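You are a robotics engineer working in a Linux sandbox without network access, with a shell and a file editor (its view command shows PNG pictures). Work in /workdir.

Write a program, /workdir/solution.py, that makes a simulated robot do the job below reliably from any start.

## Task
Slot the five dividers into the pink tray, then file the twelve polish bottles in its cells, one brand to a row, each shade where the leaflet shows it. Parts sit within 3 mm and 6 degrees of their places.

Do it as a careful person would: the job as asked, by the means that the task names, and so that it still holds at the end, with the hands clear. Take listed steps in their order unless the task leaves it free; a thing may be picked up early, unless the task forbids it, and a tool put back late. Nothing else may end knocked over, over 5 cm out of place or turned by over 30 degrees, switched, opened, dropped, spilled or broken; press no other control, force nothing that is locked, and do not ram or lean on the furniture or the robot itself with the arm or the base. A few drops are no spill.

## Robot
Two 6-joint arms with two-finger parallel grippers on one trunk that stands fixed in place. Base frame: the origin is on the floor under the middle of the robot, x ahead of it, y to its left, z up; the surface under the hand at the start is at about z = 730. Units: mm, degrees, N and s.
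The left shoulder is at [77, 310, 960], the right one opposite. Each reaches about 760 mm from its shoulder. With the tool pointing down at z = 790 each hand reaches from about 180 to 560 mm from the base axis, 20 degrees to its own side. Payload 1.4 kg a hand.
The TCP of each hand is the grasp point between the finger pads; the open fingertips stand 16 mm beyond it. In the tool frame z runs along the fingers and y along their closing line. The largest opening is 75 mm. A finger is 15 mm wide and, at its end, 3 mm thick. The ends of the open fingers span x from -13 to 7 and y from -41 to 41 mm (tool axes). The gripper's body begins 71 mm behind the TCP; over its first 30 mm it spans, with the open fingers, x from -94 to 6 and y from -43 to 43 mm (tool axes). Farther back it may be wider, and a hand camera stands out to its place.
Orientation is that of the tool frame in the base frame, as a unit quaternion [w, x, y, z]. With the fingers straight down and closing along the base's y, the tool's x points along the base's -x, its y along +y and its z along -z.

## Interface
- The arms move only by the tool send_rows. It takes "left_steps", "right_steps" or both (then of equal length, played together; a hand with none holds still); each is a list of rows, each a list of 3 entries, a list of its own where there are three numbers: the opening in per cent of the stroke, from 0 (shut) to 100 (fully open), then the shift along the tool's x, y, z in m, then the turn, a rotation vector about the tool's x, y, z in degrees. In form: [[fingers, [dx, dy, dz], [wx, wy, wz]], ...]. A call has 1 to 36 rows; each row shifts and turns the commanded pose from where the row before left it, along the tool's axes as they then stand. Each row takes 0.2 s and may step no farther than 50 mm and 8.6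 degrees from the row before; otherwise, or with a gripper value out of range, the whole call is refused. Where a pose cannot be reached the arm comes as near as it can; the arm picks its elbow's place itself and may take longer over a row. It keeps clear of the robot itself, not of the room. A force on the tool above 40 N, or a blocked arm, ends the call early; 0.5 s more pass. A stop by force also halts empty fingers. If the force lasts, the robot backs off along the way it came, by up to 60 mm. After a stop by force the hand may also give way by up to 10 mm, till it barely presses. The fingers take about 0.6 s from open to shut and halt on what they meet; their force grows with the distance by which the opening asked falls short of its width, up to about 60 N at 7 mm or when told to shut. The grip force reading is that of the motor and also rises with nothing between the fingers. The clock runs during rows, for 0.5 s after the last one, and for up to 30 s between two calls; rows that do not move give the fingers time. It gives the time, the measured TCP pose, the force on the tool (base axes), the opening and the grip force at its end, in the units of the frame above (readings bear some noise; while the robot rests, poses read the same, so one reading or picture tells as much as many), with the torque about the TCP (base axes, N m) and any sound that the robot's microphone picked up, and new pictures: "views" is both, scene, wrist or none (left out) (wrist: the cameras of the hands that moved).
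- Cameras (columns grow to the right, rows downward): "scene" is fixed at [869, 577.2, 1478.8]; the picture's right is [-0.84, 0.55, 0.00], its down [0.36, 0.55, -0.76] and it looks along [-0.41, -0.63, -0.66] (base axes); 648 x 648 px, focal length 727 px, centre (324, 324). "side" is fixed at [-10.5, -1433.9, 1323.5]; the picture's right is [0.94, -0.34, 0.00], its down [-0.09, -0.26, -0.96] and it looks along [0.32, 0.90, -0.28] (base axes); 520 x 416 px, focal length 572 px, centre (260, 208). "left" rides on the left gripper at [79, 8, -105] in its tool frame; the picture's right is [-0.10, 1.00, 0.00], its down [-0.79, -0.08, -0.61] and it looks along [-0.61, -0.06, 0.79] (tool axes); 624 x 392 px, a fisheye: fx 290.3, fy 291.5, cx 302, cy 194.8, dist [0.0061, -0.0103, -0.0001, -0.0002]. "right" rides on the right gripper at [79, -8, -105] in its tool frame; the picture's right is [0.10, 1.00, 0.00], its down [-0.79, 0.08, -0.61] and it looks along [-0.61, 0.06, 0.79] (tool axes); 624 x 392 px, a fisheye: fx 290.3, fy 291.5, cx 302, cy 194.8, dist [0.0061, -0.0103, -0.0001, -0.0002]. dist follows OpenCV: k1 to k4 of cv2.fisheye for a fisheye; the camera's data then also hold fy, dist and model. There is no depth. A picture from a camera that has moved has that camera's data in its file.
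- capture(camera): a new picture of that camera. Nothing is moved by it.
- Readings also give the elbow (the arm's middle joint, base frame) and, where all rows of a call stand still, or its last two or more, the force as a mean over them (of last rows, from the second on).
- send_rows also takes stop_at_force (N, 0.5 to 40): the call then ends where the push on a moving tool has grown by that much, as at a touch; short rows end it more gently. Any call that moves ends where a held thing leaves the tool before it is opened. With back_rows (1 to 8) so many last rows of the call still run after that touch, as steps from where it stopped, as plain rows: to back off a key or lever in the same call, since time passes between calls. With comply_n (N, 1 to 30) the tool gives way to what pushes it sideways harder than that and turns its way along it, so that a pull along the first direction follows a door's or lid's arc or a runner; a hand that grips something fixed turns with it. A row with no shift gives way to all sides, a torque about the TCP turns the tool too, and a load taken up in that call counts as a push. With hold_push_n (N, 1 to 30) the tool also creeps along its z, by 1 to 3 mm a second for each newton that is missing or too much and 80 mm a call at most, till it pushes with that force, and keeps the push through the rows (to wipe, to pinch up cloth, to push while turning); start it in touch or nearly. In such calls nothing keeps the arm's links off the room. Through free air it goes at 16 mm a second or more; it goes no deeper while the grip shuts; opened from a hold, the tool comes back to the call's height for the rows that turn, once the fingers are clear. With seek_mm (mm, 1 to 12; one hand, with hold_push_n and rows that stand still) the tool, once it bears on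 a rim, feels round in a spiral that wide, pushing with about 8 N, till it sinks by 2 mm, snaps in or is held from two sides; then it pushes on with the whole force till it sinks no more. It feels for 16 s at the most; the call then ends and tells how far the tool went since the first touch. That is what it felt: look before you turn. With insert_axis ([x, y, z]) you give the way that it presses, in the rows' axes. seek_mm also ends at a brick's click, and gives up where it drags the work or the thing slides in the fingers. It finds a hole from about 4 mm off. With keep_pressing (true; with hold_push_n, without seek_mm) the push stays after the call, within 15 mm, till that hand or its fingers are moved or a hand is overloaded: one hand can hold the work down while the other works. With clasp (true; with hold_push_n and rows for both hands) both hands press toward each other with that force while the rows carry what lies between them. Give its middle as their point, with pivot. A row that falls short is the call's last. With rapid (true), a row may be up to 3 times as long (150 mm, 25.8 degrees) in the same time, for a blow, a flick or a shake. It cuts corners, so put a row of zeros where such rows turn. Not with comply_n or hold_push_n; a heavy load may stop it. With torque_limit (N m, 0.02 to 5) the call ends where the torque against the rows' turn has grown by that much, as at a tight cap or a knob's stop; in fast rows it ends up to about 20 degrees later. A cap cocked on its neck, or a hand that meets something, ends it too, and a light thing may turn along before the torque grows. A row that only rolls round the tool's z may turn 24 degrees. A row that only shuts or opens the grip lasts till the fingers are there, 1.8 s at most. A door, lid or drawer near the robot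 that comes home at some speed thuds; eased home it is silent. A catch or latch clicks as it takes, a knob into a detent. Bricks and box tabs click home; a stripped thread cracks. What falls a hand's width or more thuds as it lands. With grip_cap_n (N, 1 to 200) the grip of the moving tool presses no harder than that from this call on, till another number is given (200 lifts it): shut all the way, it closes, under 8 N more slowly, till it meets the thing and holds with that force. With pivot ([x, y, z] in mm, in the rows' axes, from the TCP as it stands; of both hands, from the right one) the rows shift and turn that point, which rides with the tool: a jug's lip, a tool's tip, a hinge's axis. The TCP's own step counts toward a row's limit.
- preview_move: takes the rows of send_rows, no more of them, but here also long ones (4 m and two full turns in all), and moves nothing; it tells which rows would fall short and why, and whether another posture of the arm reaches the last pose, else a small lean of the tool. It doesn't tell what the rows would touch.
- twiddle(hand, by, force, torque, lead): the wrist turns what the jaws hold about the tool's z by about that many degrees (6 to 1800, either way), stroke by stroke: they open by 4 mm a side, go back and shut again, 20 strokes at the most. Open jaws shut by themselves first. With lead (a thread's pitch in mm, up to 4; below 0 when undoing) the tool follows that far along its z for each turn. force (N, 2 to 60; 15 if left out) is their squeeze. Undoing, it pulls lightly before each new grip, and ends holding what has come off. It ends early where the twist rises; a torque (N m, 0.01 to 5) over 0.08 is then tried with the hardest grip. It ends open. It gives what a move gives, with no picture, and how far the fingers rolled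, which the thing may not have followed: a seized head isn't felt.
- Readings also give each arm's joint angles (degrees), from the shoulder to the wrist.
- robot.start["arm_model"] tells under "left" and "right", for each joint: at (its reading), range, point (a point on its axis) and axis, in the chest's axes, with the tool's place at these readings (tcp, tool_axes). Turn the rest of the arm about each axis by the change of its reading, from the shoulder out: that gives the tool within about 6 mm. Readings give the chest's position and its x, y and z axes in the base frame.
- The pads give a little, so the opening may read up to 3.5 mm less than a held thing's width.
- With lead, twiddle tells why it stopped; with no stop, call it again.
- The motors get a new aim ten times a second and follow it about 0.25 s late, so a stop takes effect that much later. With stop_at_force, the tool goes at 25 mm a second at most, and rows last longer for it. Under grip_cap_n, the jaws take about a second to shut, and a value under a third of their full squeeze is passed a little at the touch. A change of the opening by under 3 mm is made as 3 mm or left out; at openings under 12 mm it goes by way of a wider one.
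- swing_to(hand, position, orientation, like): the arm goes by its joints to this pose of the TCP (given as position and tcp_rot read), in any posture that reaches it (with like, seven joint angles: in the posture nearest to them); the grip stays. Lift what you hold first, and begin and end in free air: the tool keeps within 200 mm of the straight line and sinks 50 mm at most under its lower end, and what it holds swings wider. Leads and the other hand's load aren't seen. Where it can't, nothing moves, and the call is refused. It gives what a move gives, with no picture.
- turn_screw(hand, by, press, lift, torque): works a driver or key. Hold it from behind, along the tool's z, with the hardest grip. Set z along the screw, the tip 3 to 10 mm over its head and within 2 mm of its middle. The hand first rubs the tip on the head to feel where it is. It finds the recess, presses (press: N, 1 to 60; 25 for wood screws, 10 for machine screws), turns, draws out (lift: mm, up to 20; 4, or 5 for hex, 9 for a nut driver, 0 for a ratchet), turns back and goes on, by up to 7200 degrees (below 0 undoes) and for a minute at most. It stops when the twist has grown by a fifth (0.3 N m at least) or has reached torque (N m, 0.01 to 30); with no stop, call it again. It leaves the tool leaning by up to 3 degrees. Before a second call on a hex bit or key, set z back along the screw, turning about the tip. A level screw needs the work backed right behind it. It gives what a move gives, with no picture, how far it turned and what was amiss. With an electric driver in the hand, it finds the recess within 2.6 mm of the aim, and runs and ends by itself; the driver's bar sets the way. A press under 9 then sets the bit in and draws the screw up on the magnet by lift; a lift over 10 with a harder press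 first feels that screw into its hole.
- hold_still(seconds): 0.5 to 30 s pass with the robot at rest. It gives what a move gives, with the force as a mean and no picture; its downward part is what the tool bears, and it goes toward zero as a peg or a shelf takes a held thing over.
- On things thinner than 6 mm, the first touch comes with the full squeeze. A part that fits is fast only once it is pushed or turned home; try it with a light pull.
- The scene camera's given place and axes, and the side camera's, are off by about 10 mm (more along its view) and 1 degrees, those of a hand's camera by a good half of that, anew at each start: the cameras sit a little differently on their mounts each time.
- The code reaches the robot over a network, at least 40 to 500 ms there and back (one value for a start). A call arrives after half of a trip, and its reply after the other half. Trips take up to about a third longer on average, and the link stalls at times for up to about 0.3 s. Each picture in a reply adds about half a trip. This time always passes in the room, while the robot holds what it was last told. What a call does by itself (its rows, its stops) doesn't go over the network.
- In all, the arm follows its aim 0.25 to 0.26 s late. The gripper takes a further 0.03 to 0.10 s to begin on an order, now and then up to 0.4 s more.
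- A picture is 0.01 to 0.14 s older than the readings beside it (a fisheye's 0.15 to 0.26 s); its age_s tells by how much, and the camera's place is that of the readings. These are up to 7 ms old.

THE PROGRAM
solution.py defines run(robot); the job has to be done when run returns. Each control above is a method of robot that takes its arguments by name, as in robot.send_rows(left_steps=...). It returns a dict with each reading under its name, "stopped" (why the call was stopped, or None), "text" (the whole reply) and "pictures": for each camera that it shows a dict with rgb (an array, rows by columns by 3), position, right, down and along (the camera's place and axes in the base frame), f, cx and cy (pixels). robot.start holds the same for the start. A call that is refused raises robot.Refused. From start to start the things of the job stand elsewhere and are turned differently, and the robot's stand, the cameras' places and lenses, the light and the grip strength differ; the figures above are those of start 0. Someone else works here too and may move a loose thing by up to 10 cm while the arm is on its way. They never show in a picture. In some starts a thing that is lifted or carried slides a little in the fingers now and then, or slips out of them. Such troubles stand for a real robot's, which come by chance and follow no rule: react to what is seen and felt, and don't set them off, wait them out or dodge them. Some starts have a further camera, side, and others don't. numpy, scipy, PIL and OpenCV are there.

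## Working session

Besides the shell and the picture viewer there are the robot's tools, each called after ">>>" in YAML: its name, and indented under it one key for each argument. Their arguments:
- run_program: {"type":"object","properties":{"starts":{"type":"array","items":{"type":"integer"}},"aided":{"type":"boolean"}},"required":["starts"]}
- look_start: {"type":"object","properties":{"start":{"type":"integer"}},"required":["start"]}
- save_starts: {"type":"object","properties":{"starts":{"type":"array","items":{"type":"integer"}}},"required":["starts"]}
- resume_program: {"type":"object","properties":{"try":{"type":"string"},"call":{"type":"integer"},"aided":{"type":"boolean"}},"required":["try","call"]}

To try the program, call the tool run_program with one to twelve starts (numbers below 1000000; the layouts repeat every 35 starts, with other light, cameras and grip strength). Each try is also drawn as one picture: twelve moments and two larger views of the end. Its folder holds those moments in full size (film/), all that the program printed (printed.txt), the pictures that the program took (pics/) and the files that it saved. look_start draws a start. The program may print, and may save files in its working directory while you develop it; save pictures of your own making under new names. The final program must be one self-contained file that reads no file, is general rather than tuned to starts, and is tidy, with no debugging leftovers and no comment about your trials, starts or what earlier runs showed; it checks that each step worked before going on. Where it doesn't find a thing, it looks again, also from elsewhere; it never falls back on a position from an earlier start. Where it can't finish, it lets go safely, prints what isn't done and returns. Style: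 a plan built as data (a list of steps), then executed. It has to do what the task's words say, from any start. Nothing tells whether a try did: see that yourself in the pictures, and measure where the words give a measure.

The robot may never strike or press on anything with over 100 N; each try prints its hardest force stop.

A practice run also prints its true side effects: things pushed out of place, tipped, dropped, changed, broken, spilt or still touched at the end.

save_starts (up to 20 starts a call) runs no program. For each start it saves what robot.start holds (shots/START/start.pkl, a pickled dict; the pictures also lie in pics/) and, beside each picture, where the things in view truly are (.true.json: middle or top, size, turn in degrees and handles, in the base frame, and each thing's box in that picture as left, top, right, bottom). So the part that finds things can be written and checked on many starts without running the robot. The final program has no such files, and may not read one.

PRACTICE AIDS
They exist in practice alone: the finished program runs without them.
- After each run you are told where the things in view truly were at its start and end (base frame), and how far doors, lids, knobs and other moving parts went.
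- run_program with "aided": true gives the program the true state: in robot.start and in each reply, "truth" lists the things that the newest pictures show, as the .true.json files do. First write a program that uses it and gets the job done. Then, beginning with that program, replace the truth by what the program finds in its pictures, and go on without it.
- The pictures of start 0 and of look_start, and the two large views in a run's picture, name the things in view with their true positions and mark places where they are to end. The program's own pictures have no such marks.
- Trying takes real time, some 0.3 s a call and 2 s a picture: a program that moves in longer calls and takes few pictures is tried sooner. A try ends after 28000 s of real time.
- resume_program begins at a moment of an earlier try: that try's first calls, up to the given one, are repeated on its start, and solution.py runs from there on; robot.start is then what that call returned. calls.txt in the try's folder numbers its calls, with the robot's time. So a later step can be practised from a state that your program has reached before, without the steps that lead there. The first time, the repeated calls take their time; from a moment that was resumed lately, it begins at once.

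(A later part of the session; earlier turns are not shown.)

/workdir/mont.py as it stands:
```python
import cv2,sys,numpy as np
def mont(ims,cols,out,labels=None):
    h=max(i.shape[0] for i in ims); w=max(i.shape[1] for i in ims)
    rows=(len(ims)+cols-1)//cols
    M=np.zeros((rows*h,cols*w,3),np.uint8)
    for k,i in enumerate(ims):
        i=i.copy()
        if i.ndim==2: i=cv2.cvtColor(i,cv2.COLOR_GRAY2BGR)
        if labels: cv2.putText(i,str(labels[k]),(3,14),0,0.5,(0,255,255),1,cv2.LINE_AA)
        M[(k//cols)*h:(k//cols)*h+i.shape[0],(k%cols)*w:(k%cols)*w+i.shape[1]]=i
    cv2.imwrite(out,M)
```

View /workdir/v/a.png

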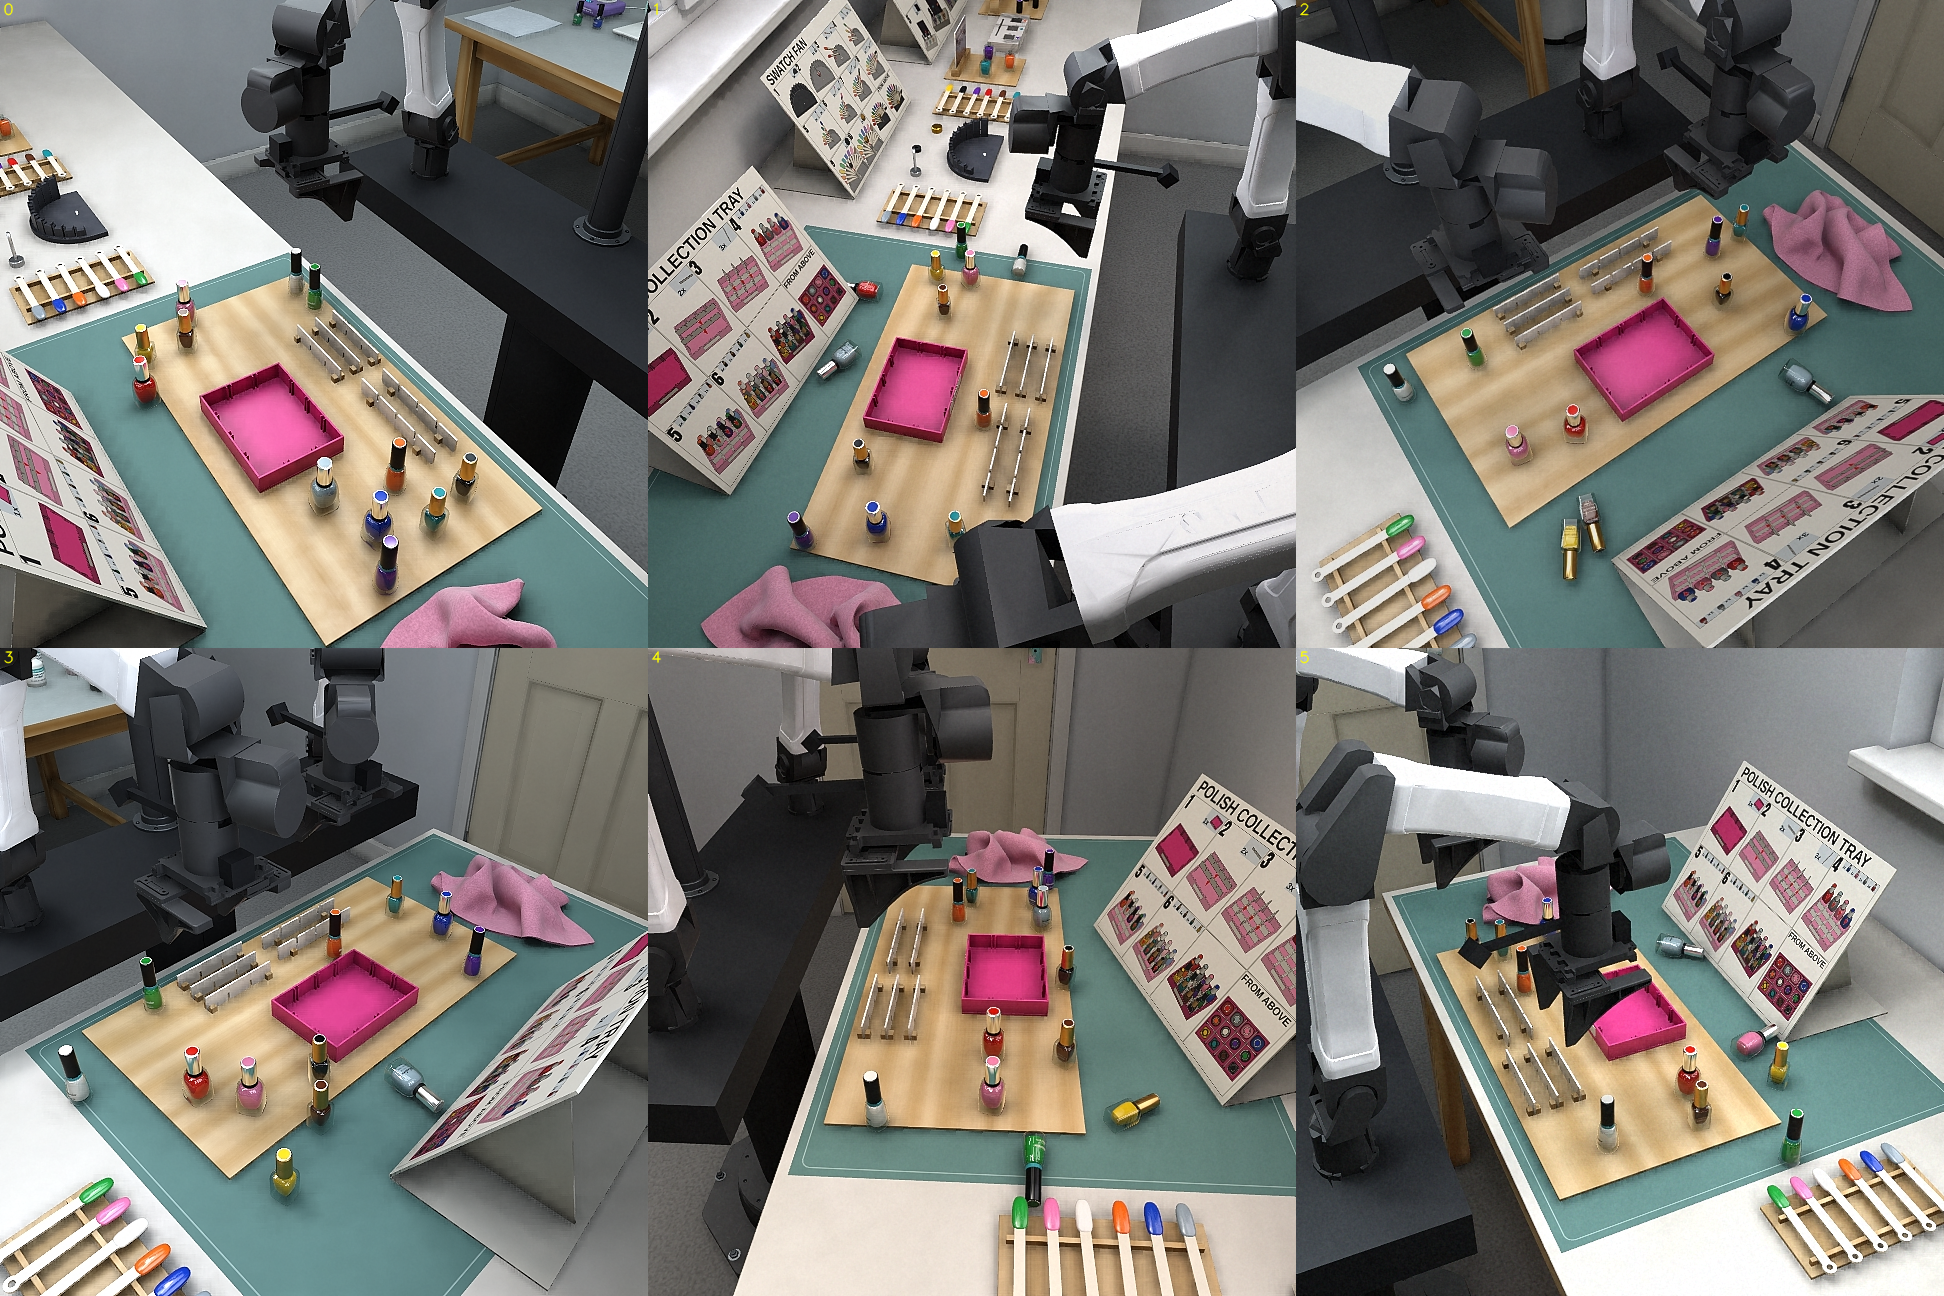

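View /workdir/v/c.png

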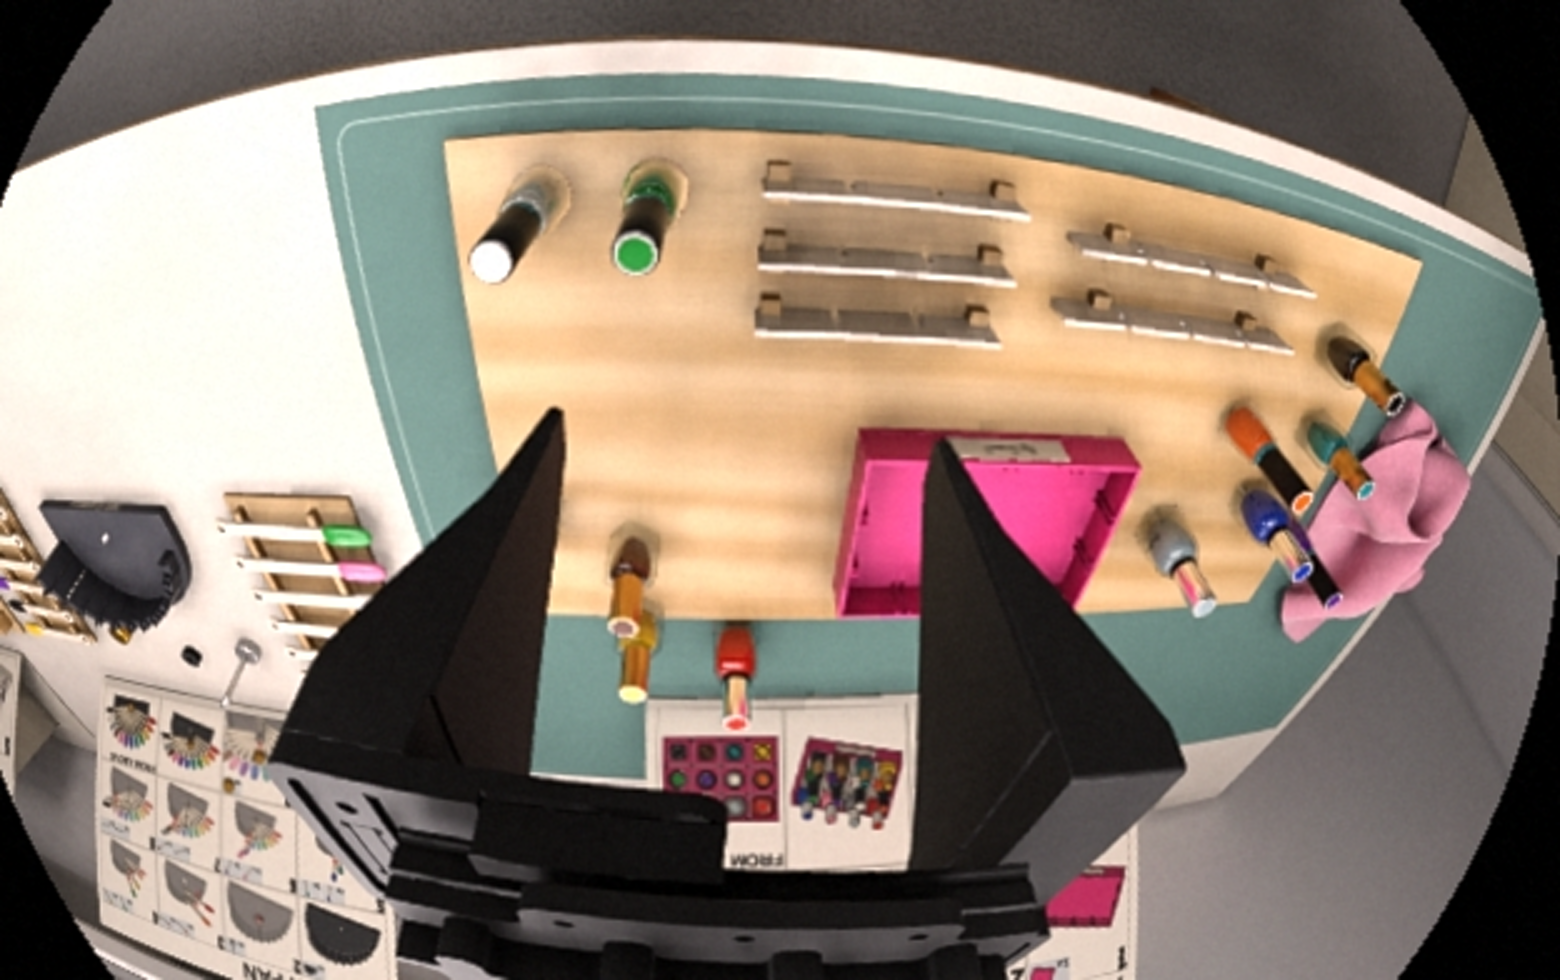

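```bash
cd /workdir; cat > tr.py <<'E'
import json,glob,numpy as np
def truth(i):
    T=[]
    for f in sorted(glob.glob(f'shots/{i}/pics/*.true.json')):
        for t in json.load(open(f))['things']:
            if not any(u['name']==t['name'] and np.allclose(u.get('centre',u.get('top')),t.get('centre',t.get('top')),atol=1.5) for u in T): T.append(t)
    return T
E
python3 -c "
from tr import *
from collections import Counter
for i in range(40):
    T=truth(i)
    print(i,dict(Counter(t['name'] for t in T)), 'tilts',[ (t['centre'],t['size'][2],t['tilt'],t['yaw']) for t in T if t.get('tilt',0)>2])
"
```

```text
0 {'long divider': 2, 'short divider': 3, 'polish bottle': 11} tilts []
1 {'long divider': 2, 'short divider': 3, 'polish bottle': 11} tilts [([727.0, -210.0, 745.0], 80.0, 91, -92.0), ([704.0, -39.0, 745.0], 80.0, 91, -28.0), ([448.0, -357.0, 742.0], 84.0, 94, 162.0)]
2 {'long divider': 2, 'short divider': 3, 'polish bottle': 11} tilts [([577.0, 307.0, 746.0], 80.0, 91, -110.0), ([576.0, -105.0, 743.0], 72.0, 90, -124.0), ([564.0, -63.0, 743.0], 72.0, 90, -108.0)]
3 {'long divider': 2, 'short divider': 3, 'polish bottle': 11} tilts [([570.0, -62.0, 745.0], 80.0, 91, -95.0)]
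4 {'long divider': 2, 'short divider': 3, 'polish bottle': 11} tilts [([491.0, -411.0, 742.0], 84.0, 94, -180.0), ([615.0, -322.0, 743.0], 72.0, 90, -155.0)]
5 {'long divider': 2, 'short divider': 3, 'polish bottle': 11} tilts [([666.0, 58.0, 745.0], 80.0, 91, -134.0), ([658.0, -203.0, 745.0], 80.0, 91, 106.0)]
6 {'long divider': 2, 'short divider': 3, 'polish bottle': 11} tilts [([751.0, -220.0, 743.0], 72.0, 90, -29.0)]
7 {'long divider': 2, 'short divider': 3, 'polish bottle': 11} tilts [([704.0, -219.0, 743.0], 72.0, 90, -114.0)]
8 {'long divider': 2, 'short divider': 3, 'polish bottle': 11} tilts [([327.0, -359.0, 742.0], 84.0, 94, -6.0), ([483.0, -369.0, 742.0], 84.0, 94, 14.0)]
9 {'long divider': 2, 'short divider': 3, 'polish bottle': 11} tilts [([580.0, -310.0, 742.0], 84.0, 94, -155.0), ([602.0, -148.0, 743.0], 72.0, 90, -128.0)]
10 {'long divider': 2, 'short divider': 3, 'polish bottle': 11} tilts [([727.0, -221.0, 746.0], 80.0, 91, 50.0)]
11 {'long divider': 2, 'short divider': 3, 'polish bottle': 11} tilts [([625.0, -83.0, 746.0], 80.0, 91, 92.0), ([606.0, -54.0, 743.0], 72.0, 90, 23.0)]
12 {'long divider': 2, 'short divider': 3, 'polish bottle': 11} tilts [([720.0, -154.0, 746.0], 80.0, 91, 82.0), ([729.0, -247.0, 746.0], 80.0, 91, -62.0), ([707.0, -285.0, 743.0], 72.0, 90, 1.0)]
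13 {'long divider': 2, 'short divider': 3, 'polish bottle': 11} tilts [([711.0, -194.0, 743.0], 72.0, 90, -92.0)]
14 {'long divider': 2, 'short divider': 3, 'polish bottle': 11} tilts [([667.0, -354.0, 745.0], 80.0, 91, 55.0), ([656.0, -74.0, 745.0], 80.0, 91, 124.0)]
15 {'long divider': 2, 'short divider': 3, 'polish bottle': 11} tilts []
16 {'long divider': 2, 'short divider': 3, 'polish bottle': 11} tilts [([516.0, -267.0, 742.0], 84.0, 94, 3.0)]
17 {'long divider': 2, 'short divider': 3, 'polish bottle': 11} tilts [([350.0, -414.0, 742.0], 84.0, 94, 172.0)]
18 {'long divider': 2, 'short divider': 3, 'polish bottle': 11} tilts []
19 {'long divider': 2, 'short divider': 3, 'polish bottle': 11} tilts [([668.0, -202.0, 742.0], 84.0, 94, 89.0), ([645.0, -112.0, 755.0], 72.0, 69, 168.0)]
20 {'long divider': 2, 'short divider': 3, 'polish bottle': 11} tilts [([611.0, 155.0, 749.0], 80.0, 87, -60.0)]
21 {'long divider': 2, 'short divider': 3, 'polish bottle': 11} tilts [([700.0, -41.0, 745.0], 80.0, 91, 145.0)]
22 {'long divider': 2, 'short divider': 3, 'polish bottle': 11} tilts []
23 {'long divider': 2, 'short divider': 3, 'polish bottle': 11} tilts [([417.0, -217.0, 742.0], 84.0, 94, 50.0)]
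24 {'long divider': 2, 'short divider': 3, 'polish bottle': 11} tilts []
25 {'long divider': 2, 'short divider': 3, 'polish bottle': 11} tilts [([615.0, -179.0, 743.0], 72.0, 90, -174.0)]
26 {'long divider': 2, 'short divider': 3, 'polish bottle': 11} tilts []
27 {'long divider': 2, 'short divider': 3, 'polish bottle': 11} tilts [([678.0, -237.0, 773.0], 80.0, 10, -136.0)]
28 {'long divider': 2, 'short divider': 3, 'polish bottle': 11} tilts []
29 {'long divider': 2, 'short divider': 3, 'polish bottle': 11} tilts [([661.0, 69.0, 750.0], 80.0, 84, 6.0), ([659.0, -76.0, 743.0], 72.0, 90, -150.0)]
30 {'long divider': 2, 'short divider': 3, 'polish bottle': 11} tilts [([714.0, -183.0, 760.0], 80.0, 66, -171.0)]
31 {'long divider': 2, 'short divider': 3, 'polish bottle': 11} tilts []
32 {'long divider': 2, 'short divider': 3, 'polish bottle': 11} tilts [([659.0, -170.0, 748.0], 80.0, 88, 17.0), ([663.0, 99.0, 746.0], 80.0, 91, -64.0)]
33 {'long divider': 2, 'short divider': 3, 'polish bottle': 11} tilts [([630.0, -223.0, 746.0], 80.0, 91, 60.0), ([591.0, -174.0, 743.0], 72.0, 90, 179.0)]
34 {'long divider': 2, 'short divider': 3, 'polish bottle': 11} tilts []
35 {'long divider': 2, 'short divider': 3, 'polish bottle': 11} tilts []
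36 {'long divider': 2, 'short divider': 3, 'polish bottle': 11} tilts [([727.0, -210.0, 745.0], 80.0, 91, -92.0), ([704.0, -39.0, 745.0], 80.0, 91, -28.0), ([448.0, -357.0, 742.0], 84.0, 94, 162.0)]
37 {'long divider': 2, 'short divider': 3, 'polish bottle': 11} tilts [([577.0, 307.0, 746.0], 80.0, 91, -110.0), ([576.0, -105.0, 743.0], 72.0, 90, -124.0), ([564.0, -63.0, 743.0], 72.0, 90, -108.0)]
38 {'long divider': 2, 'short divider': 3, 'polish bottle': 11} tilts [([570.0, -62.0, 745.0], 80.0, 91, -95.0)]
39 {'long divider': 2, 'short divider': 3, 'polish bottle': 11} tilts [([491.0, -411.0, 742.0], 84.0, 94, -180.0), ([615.0, -322.0, 743.0], 72.0, 90, -155.0)]
```

>>> look_start:
  start: 4

```text
time_s: 0.0
left_position: [270.2, 39.1, 956.0]
left_tcp_rot: [0.001, 0.003, 1.0, -0.008]
left_wrist_force: [-0.3, 0.2, 0.0]
left_wrist_torque: [-0.03, 0.0, 0.0]
left_width: 75.0
left_finger_force: 0.0
left_joint angles: [45.5, 19.8, 0.0, 86.8, 72.7, 89.4, 45.2]
left_elbow: [137.0, 221.9, 1208.1]
right_position: [301.1, -254.5, 1000.5]
right_tcp_rot: [0.003, -0.001, 1.0, 0.005]
right_wrist_force: [-1.2, -0.7, -0.6]
right_wrist_torque: [0.01, 0.03, 0.0]
right_width: 75.0
right_finger_force: 0.0
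right_joint angles: [8.8, 3.4, 0.0, 96.4, 79.8, 89.4, 8.7]
right_elbow: [94.9, -294.9, 1224.1]
chest position: [0.2, 0.0, 959.8]
chest axes: [[1.0, 0.0, 0.0], [0.0, 1.0, 0.0], [0.0, 0.0, 1.0]]
pictures: runs/003_start4/pics/000_scene.png, runs/003_start4/pics/000_right.png, runs/003_start4/pics/000_left.png, runs/003_start4/pics/000_side.png
```

View /workdir/runs/003_start4/pics/000_scene.png

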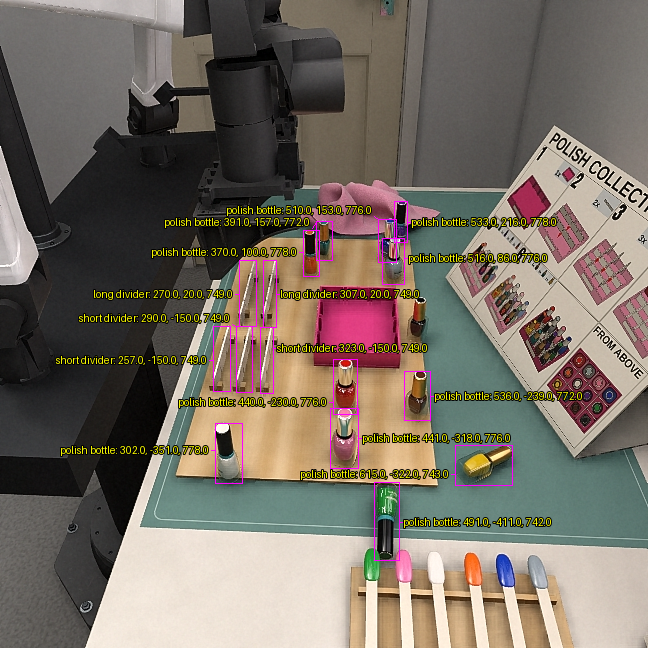

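```bash
cd /workdir; python3 -c "
from tr import *
for i in range(35):
    T=truth(i)
    D=[t for t in T if 'div' in t['name']]
    print(i,' '.join('%s(%d,%d,%d)'%(t['name'][0],t['centre'][0],t['centre'][1],t['yaw']) for t in D), D[0]['foot_top_z'])
print(set(k for i in range(35) for t in truth(i) for k in t))
"
python3 -c "
import cv2,pickle
from mont import mont
S=[pickle.load(open(f'shots/{i}/start.pkl','rb')) for i in range(40)]
im=S[4]['pictures']['scene']['rgb'][...,::-1]
cv2.imwrite('v/c.png',cv2.resize(im[110:480,280:648],None,fx=3.5,fy=3.5,interpolation=cv2.INTER_CUBIC))
"
```

```text
0 l(370,70,-90) l(407,70,-90) s(357,-100,-90) s(390,-100,-90) s(423,-100,-90) [736.0, 762.0]
1 l(370,70,-90) l(407,70,-90) s(357,-100,-90) s(390,-100,-90) s(423,-100,-90) [736.0, 762.0]
2 l(220,220,-90) l(257,220,-90) s(207,50,-90) s(240,50,-90) s(273,50,-90) [736.0, 762.0]
3 l(220,70,-90) l(257,70,-90) s(207,-100,-90) s(240,-100,-90) s(273,-100,-90) [736.0, 762.0]
4 l(270,20,-90) l(307,20,-90) s(257,-150,-90) s(290,-150,-90) s(323,-150,-90) [736.0, 762.0]
5 l(320,20,-90) l(357,20,-90) s(307,-150,-90) s(340,-150,-90) s(373,-150,-90) [736.0, 762.0]
6 l(420,120,-90) l(457,120,-90) s(407,-50,-90) s(440,-50,-90) s(473,-50,-90) [736.0, 762.0]
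7 l(370,120,-90) l(407,120,-90) s(357,-50,-90) s(390,-50,-90) s(423,-50,-90) [736.0, 762.0]
8 l(270,70,-90) l(307,70,-90) s(257,-100,-90) s(290,-100,-90) s(323,-100,-90) [736.0, 762.0]
9 l(270,120,-90) l(307,120,-90) s(257,-50,-90) s(290,-50,-90) s(323,-50,-90) [736.0, 762.0]
10 l(370,70,-90) l(407,70,-90) s(357,-100,-90) s(390,-100,-90) s(423,-100,-90) [736.0, 762.0]
11 l(270,220,-90) l(307,220,-90) s(257,50,-90) s(290,50,-90) s(323,50,-90) [736.0, 762.0]
12 l(370,70,-90) l(407,70,-90) s(357,-100,-90) s(390,-100,-90) s(423,-100,-90) [736.0, 762.0]
13 l(370,70,-90) l(407,70,-90) s(357,-100,-90) s(390,-100,-90) s(423,-100,-90) [736.0, 762.0]
14 l(320,20,-90) l(357,20,-90) s(307,-150,-90) s(340,-150,-90) s(373,-150,-90) [736.0, 762.0]
15 l(270,170,-90) l(307,170,-90) s(257,0,-90) s(290,0,-90) s(323,0,-90) [736.0, 762.0]
16 l(270,170,-90) l(307,170,-90) s(257,0,-90) s(290,0,-90) s(323,0,-90) [736.0, 762.0]
17 l(220,20,-90) l(257,20,-90) s(207,-150,-90) s(240,-150,-90) s(273,-150,-90) [736.0, 762.0]
18 l(320,220,-90) l(357,220,-90) s(307,50,-90) s(340,50,-90) s(373,50,-90) [736.0, 762.0]
19 l(320,170,-90) l(357,170,-90) s(307,0,-90) s(340,0,-90) s(373,0,-90) [736.0, 762.0]
20 l(270,120,-90) l(307,120,-90) s(257,-50,-90) s(290,-50,-90) s(323,-50,-90) [736.0, 762.0]
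21 l(370,170,-90) l(407,170,-90) s(357,0,-90) s(390,0,-90) s(423,0,-90) [736.0, 762.0]
22 l(270,120,-90) l(307,120,-90) s(257,-50,-90) s(290,-50,-90) s(323,-50,-90) [736.0, 762.0]
23 l(320,220,-90) l(357,220,-90) s(307,50,-90) s(340,50,-90) s(373,50,-90) [736.0, 762.0]
24 l(320,120,-90) l(357,120,-90) s(307,-50,-90) s(340,-50,-90) s(373,-50,-90) [736.0, 762.0]
25 l(270,170,-90) l(307,170,-90) s(257,0,-90) s(290,0,-90) s(323,0,-90) [736.0, 762.0]
26 l(220,70,-90) l(257,70,-90) s(207,-100,-90) s(240,-100,-90) s(273,-100,-90) [736.0, 762.0]
27 l(370,20,-90) l(407,20,-90) s(357,-150,-90) s(390,-150,-90) s(423,-150,-90) [736.0, 762.0]
28 l(370,20,-90) l(407,20,-90) s(357,-150,-90) s(390,-150,-90) s(423,-150,-90) [736.0, 762.0]
29 l(320,220,-90) l(357,220,-90) s(307,50,-90) s(340,50,-90) s(373,50,-90) [736.0, 762.0]
30 l(370,120,-90) l(407,120,-90) s(357,-50,-90) s(390,-50,-90) s(423,-50,-90) [736.0, 762.0]
31 l(370,120,-90) l(407,120,-90) s(357,-50,-90) s(390,-50,-90) s(423,-50,-90) [736.0, 762.0]
32 l(320,70,-90) l(357,70,-90) s(307,-100,-90) s(340,-100,-90) s(373,-100,-90) [736.0, 762.0]
33 l(270,120,-90) l(307,120,-90) s(257,-50,-90) s(290,-50,-90) s(323,-50,-90) [736.0, 762.0]
34 l(320,120,-90) l(357,120,-90) s(307,-50,-90) s(340,-50,-90) s(373,-50,-90) [736.0, 762.0]
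{'centre', 'yaw', 'tilt', 'name', 'foot_top_z', 'size', 'box'}
```

View /workdir/v/c.png

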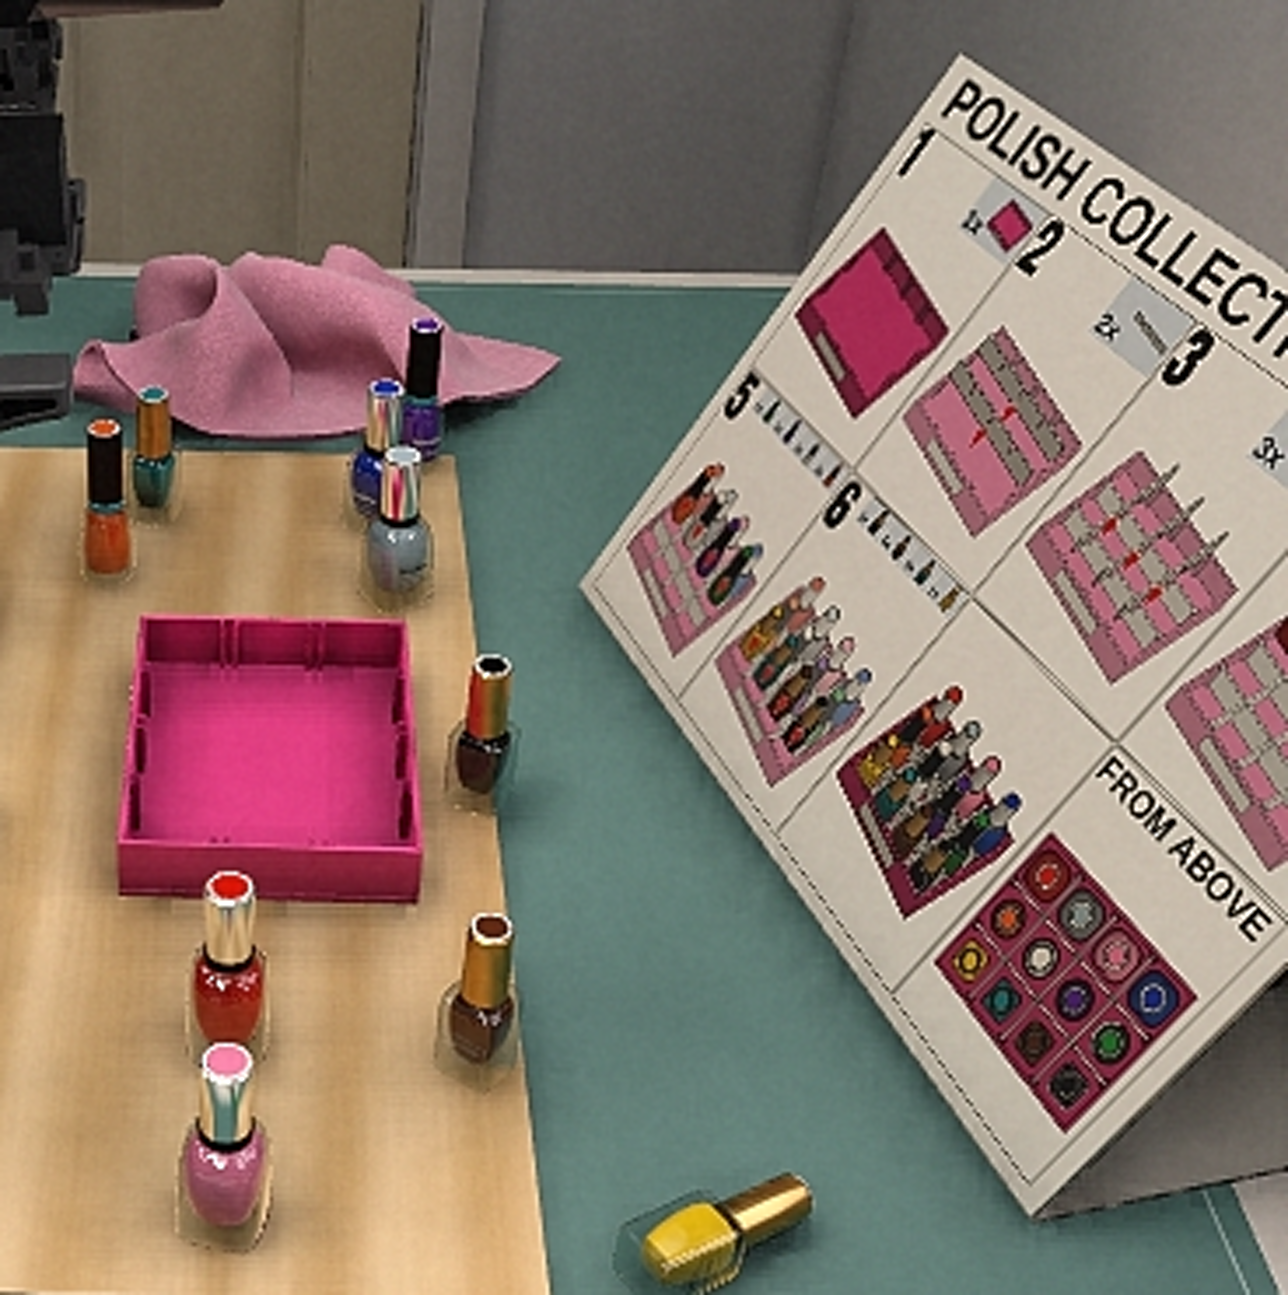

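```bash
cd /workdir; cat > kin.py <<'E'
import numpy as np, pickle
from scipy.spatial.transform import Rotation as Rot
class Arm:
    def __init__(s,m,chest=(0,0,960.)):
        s.at=np.array(m['at']); s.rng=np.array(m['range']); s.pt=np.array(m['point'])+chest; s.ax=np.array(m['axis'])
        s.tcp=np.array(m['tcp'])+chest; s.R=np.array(m['tool_axes']).T
        s.J=[0,1,3,4,5,6]
    def fk(s,q,full=False):
        R=np.eye(3); t=np.zeros(3); P=[];A=[]
        for j in s.J:
            P.append(R@s.pt[j]+t); A.append(R@s.ax[j])
            r=Rot.from_rotvec(s.ax[j]/np.linalg.norm(s.ax[j])*np.radians(q[j]-s.at[j])).as_matrix()
            t=t+R@(s.pt[j]-r@s.pt[j]); R=R@r
        if full: return R@s.tcp+t,R@s.R,np.array(P),np.array(A)
        return R@s.tcp+t,R@s.R
E
python3 -c "
from kin import *
np.set_printoptions(precision=2,suppress=True)
for i in (0,4):
  s=pickle.load(open(f'shots/{i}/start.pkl','rb'))
  for h in ('left','right'):
    a=Arm(s['arm_model'][h])
    p,R,P,A=a.fk([0,0,0,90,90,90,0],True)
    print(h,p);print(R);print(np.c_[P,A])
"

```

```text
left [ 281.07  300.   1043.67]
[[-1. -0. -0.]
 [-0.  1.  0.]
 [ 0.  0. -1.]]
[[  60.    300.    919.1     0.      0.     -1.  ]
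 [  79.98  299.94  960.     -0.      1.      0.  ]
 [  80.02  299.98 1224.03   -0.      1.     -0.  ]
 [ 325.03  300.02 1284.02   -0.      1.     -0.  ]
 [ 364.54  300.04 1210.01    1.      0.     -0.  ]
 [ 325.01  300.06 1174.71    0.     -0.      1.  ]]
right [ 281.02 -299.98 1043.68]
[[-1.  0. -0.]
 [ 0.  1. -0.]
 [ 0. -0. -1.]]
[[  60.   -300.    919.1     0.      0.      1.  ]
 [  79.97 -299.95  960.     -0.      1.      0.  ]
 [  80.   -299.95 1224.05   -0.      1.     -0.  ]
 [ 324.98 -299.96 1283.97   -0.      1.     -0.  ]
 [ 364.47 -300.03 1209.95   -1.      0.      0.  ]
 [ 325.   -300.03 1174.67   -0.     -0.     -1.  ]]
left [ 281.01  300.03 1043.74]
[[-1.  0.  0.]
 [ 0.  1. -0.]
 [-0. -0. -1.]]
[[  60.    300.    919.1     0.      0.     -1.  ]
 [  80.01  299.97  960.      0.      1.      0.  ]
 [  79.92  299.98 1224.01    0.      1.     -0.  ]
 [ 325.01  299.96 1283.97    0.      1.     -0.  ]
 [ 364.5   300.04 1210.05    1.     -0.      0.  ]
 [ 325.    300.03 1174.76   -0.      0.      1.  ]]
right [ 280.95 -299.95 1043.67]
[[-1. -0.  0.]
 [-0.  1.  0.]
 [-0.  0. -1.]]
[[  60.   -300.    919.1     0.      0.      1.  ]
 [  80.04 -299.95  960.     -0.      1.      0.  ]
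 [  80.05 -300.03 1223.96   -0.      1.      0.  ]
 [ 325.05 -299.95 1284.04   -0.      1.      0.  ]
 [ 364.47 -299.94 1210.05   -1.     -0.     -0.  ]
 [ 325.   -300.03 1174.73    0.      0.     -1.  ]]
```

```bash
cd /workdir; cat > top.py <<'E'
import numpy as np,cv2,pickle,json
from tr import truth
from mont import mont
from scipy.optimize import least_squares
from scipy.spatial.transform import Rotation as Rot
def load(i): return pickle.load(open(f'shots/{i}/start.pkl','rb'))
def proj(c,P):
    P=np.asarray(P,float)
    d=P-c['position']; x=d@c['right']; y=d@c['down']; z=d@c['along']
    if c.get('model')=='fisheye':
        r=np.hypot(x,y); th=np.arctan2(r,z); k=c['dist']; t2=th*th
        td=th*(1+t2*(k[0]+t2*(k[1]+t2*(k[2]+t2*k[3])))); s=td/np.maximum(r,1e-9)
        return np.stack([c['cx']+c['f']*x*s,c['cy']+c['fy']*y*s],-1)
    return np.stack([c['cx']+c['f']*x/z,c['cy']+c['f']*y/z],-1)
def rect(c,z,x0,x1,y0,y1,s):
    X,Y=np.meshgrid(np.arange(x1,x0,-1/s),np.arange(y1,y0,-1/s),indexing='ij')
    uv=proj(c,np.stack([X,Y,0*X+z],-1)).astype(np.float32)
    return cv2.remap(c['rgb'][...,::-1],uv[...,0],uv[...,1],cv2.INTER_CUBIC)
if __name__=='__main__':
    ims=[]
    for i in range(35):
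        T=truth(i); o=np.array([t for t in T if t['name']=='long divider'][0]['centre'])
        im=np.full((330,480,3),255,np.uint8)
        f=lambda x,y:(int(240-y*0.5),int(400-x*0.5))
        for yy in (300,-300):
            cv2.circle(im,f(60,yy),int(490*.5),(200,200,200)); cv2.circle(im,f(60,yy),int(600*.5),(200,200,255))
        cv2.rectangle(im,f(o[0]-35,o[1]+200),f(o[0]+270,o[1]-360),(100,180,220),1)
        cv2.rectangle(im,f(o[0]+98,o[1]+14),f(o[0]+222,o[1]-152),(200,0,255),1)
        for t in T:
            x,y,z=t['centre']
            if 'div' in t['name']: cv2.line(im,f(x,y-t['size'][0]/2),f(x,y+t['size'][0]/2),(90,90,90),1)
            else:
                col={80:(255,0,0),84:(0,0,0),72:(0,160,220)}[int(t['size'][2])]
                cv2.circle(im,f(x,y),int(t['size'][0]/4),col,1 if t['tilt']<3 else -1)
        ims.append(im[:310])
    mont(ims[:20],4,'v/a.png',list(range(20))); mont(ims[20:],4,'v/b.png',list(range(20,35)))
E
python3 top.py; python3 -c "
from top import *
ims=[]
for i in (0,1,2,8):
  T=truth(i); o=np.array([t for t in T if t['name']=='long divider'][0]['centre'])
  ims.append(rect(load(i)['pictures']['scene'],736,o[0]-100,o[0]+450,o[1]-500,o[1]+350,1))
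mont(ims,2,'v/c.png')
"
```

```text
(no output)
```

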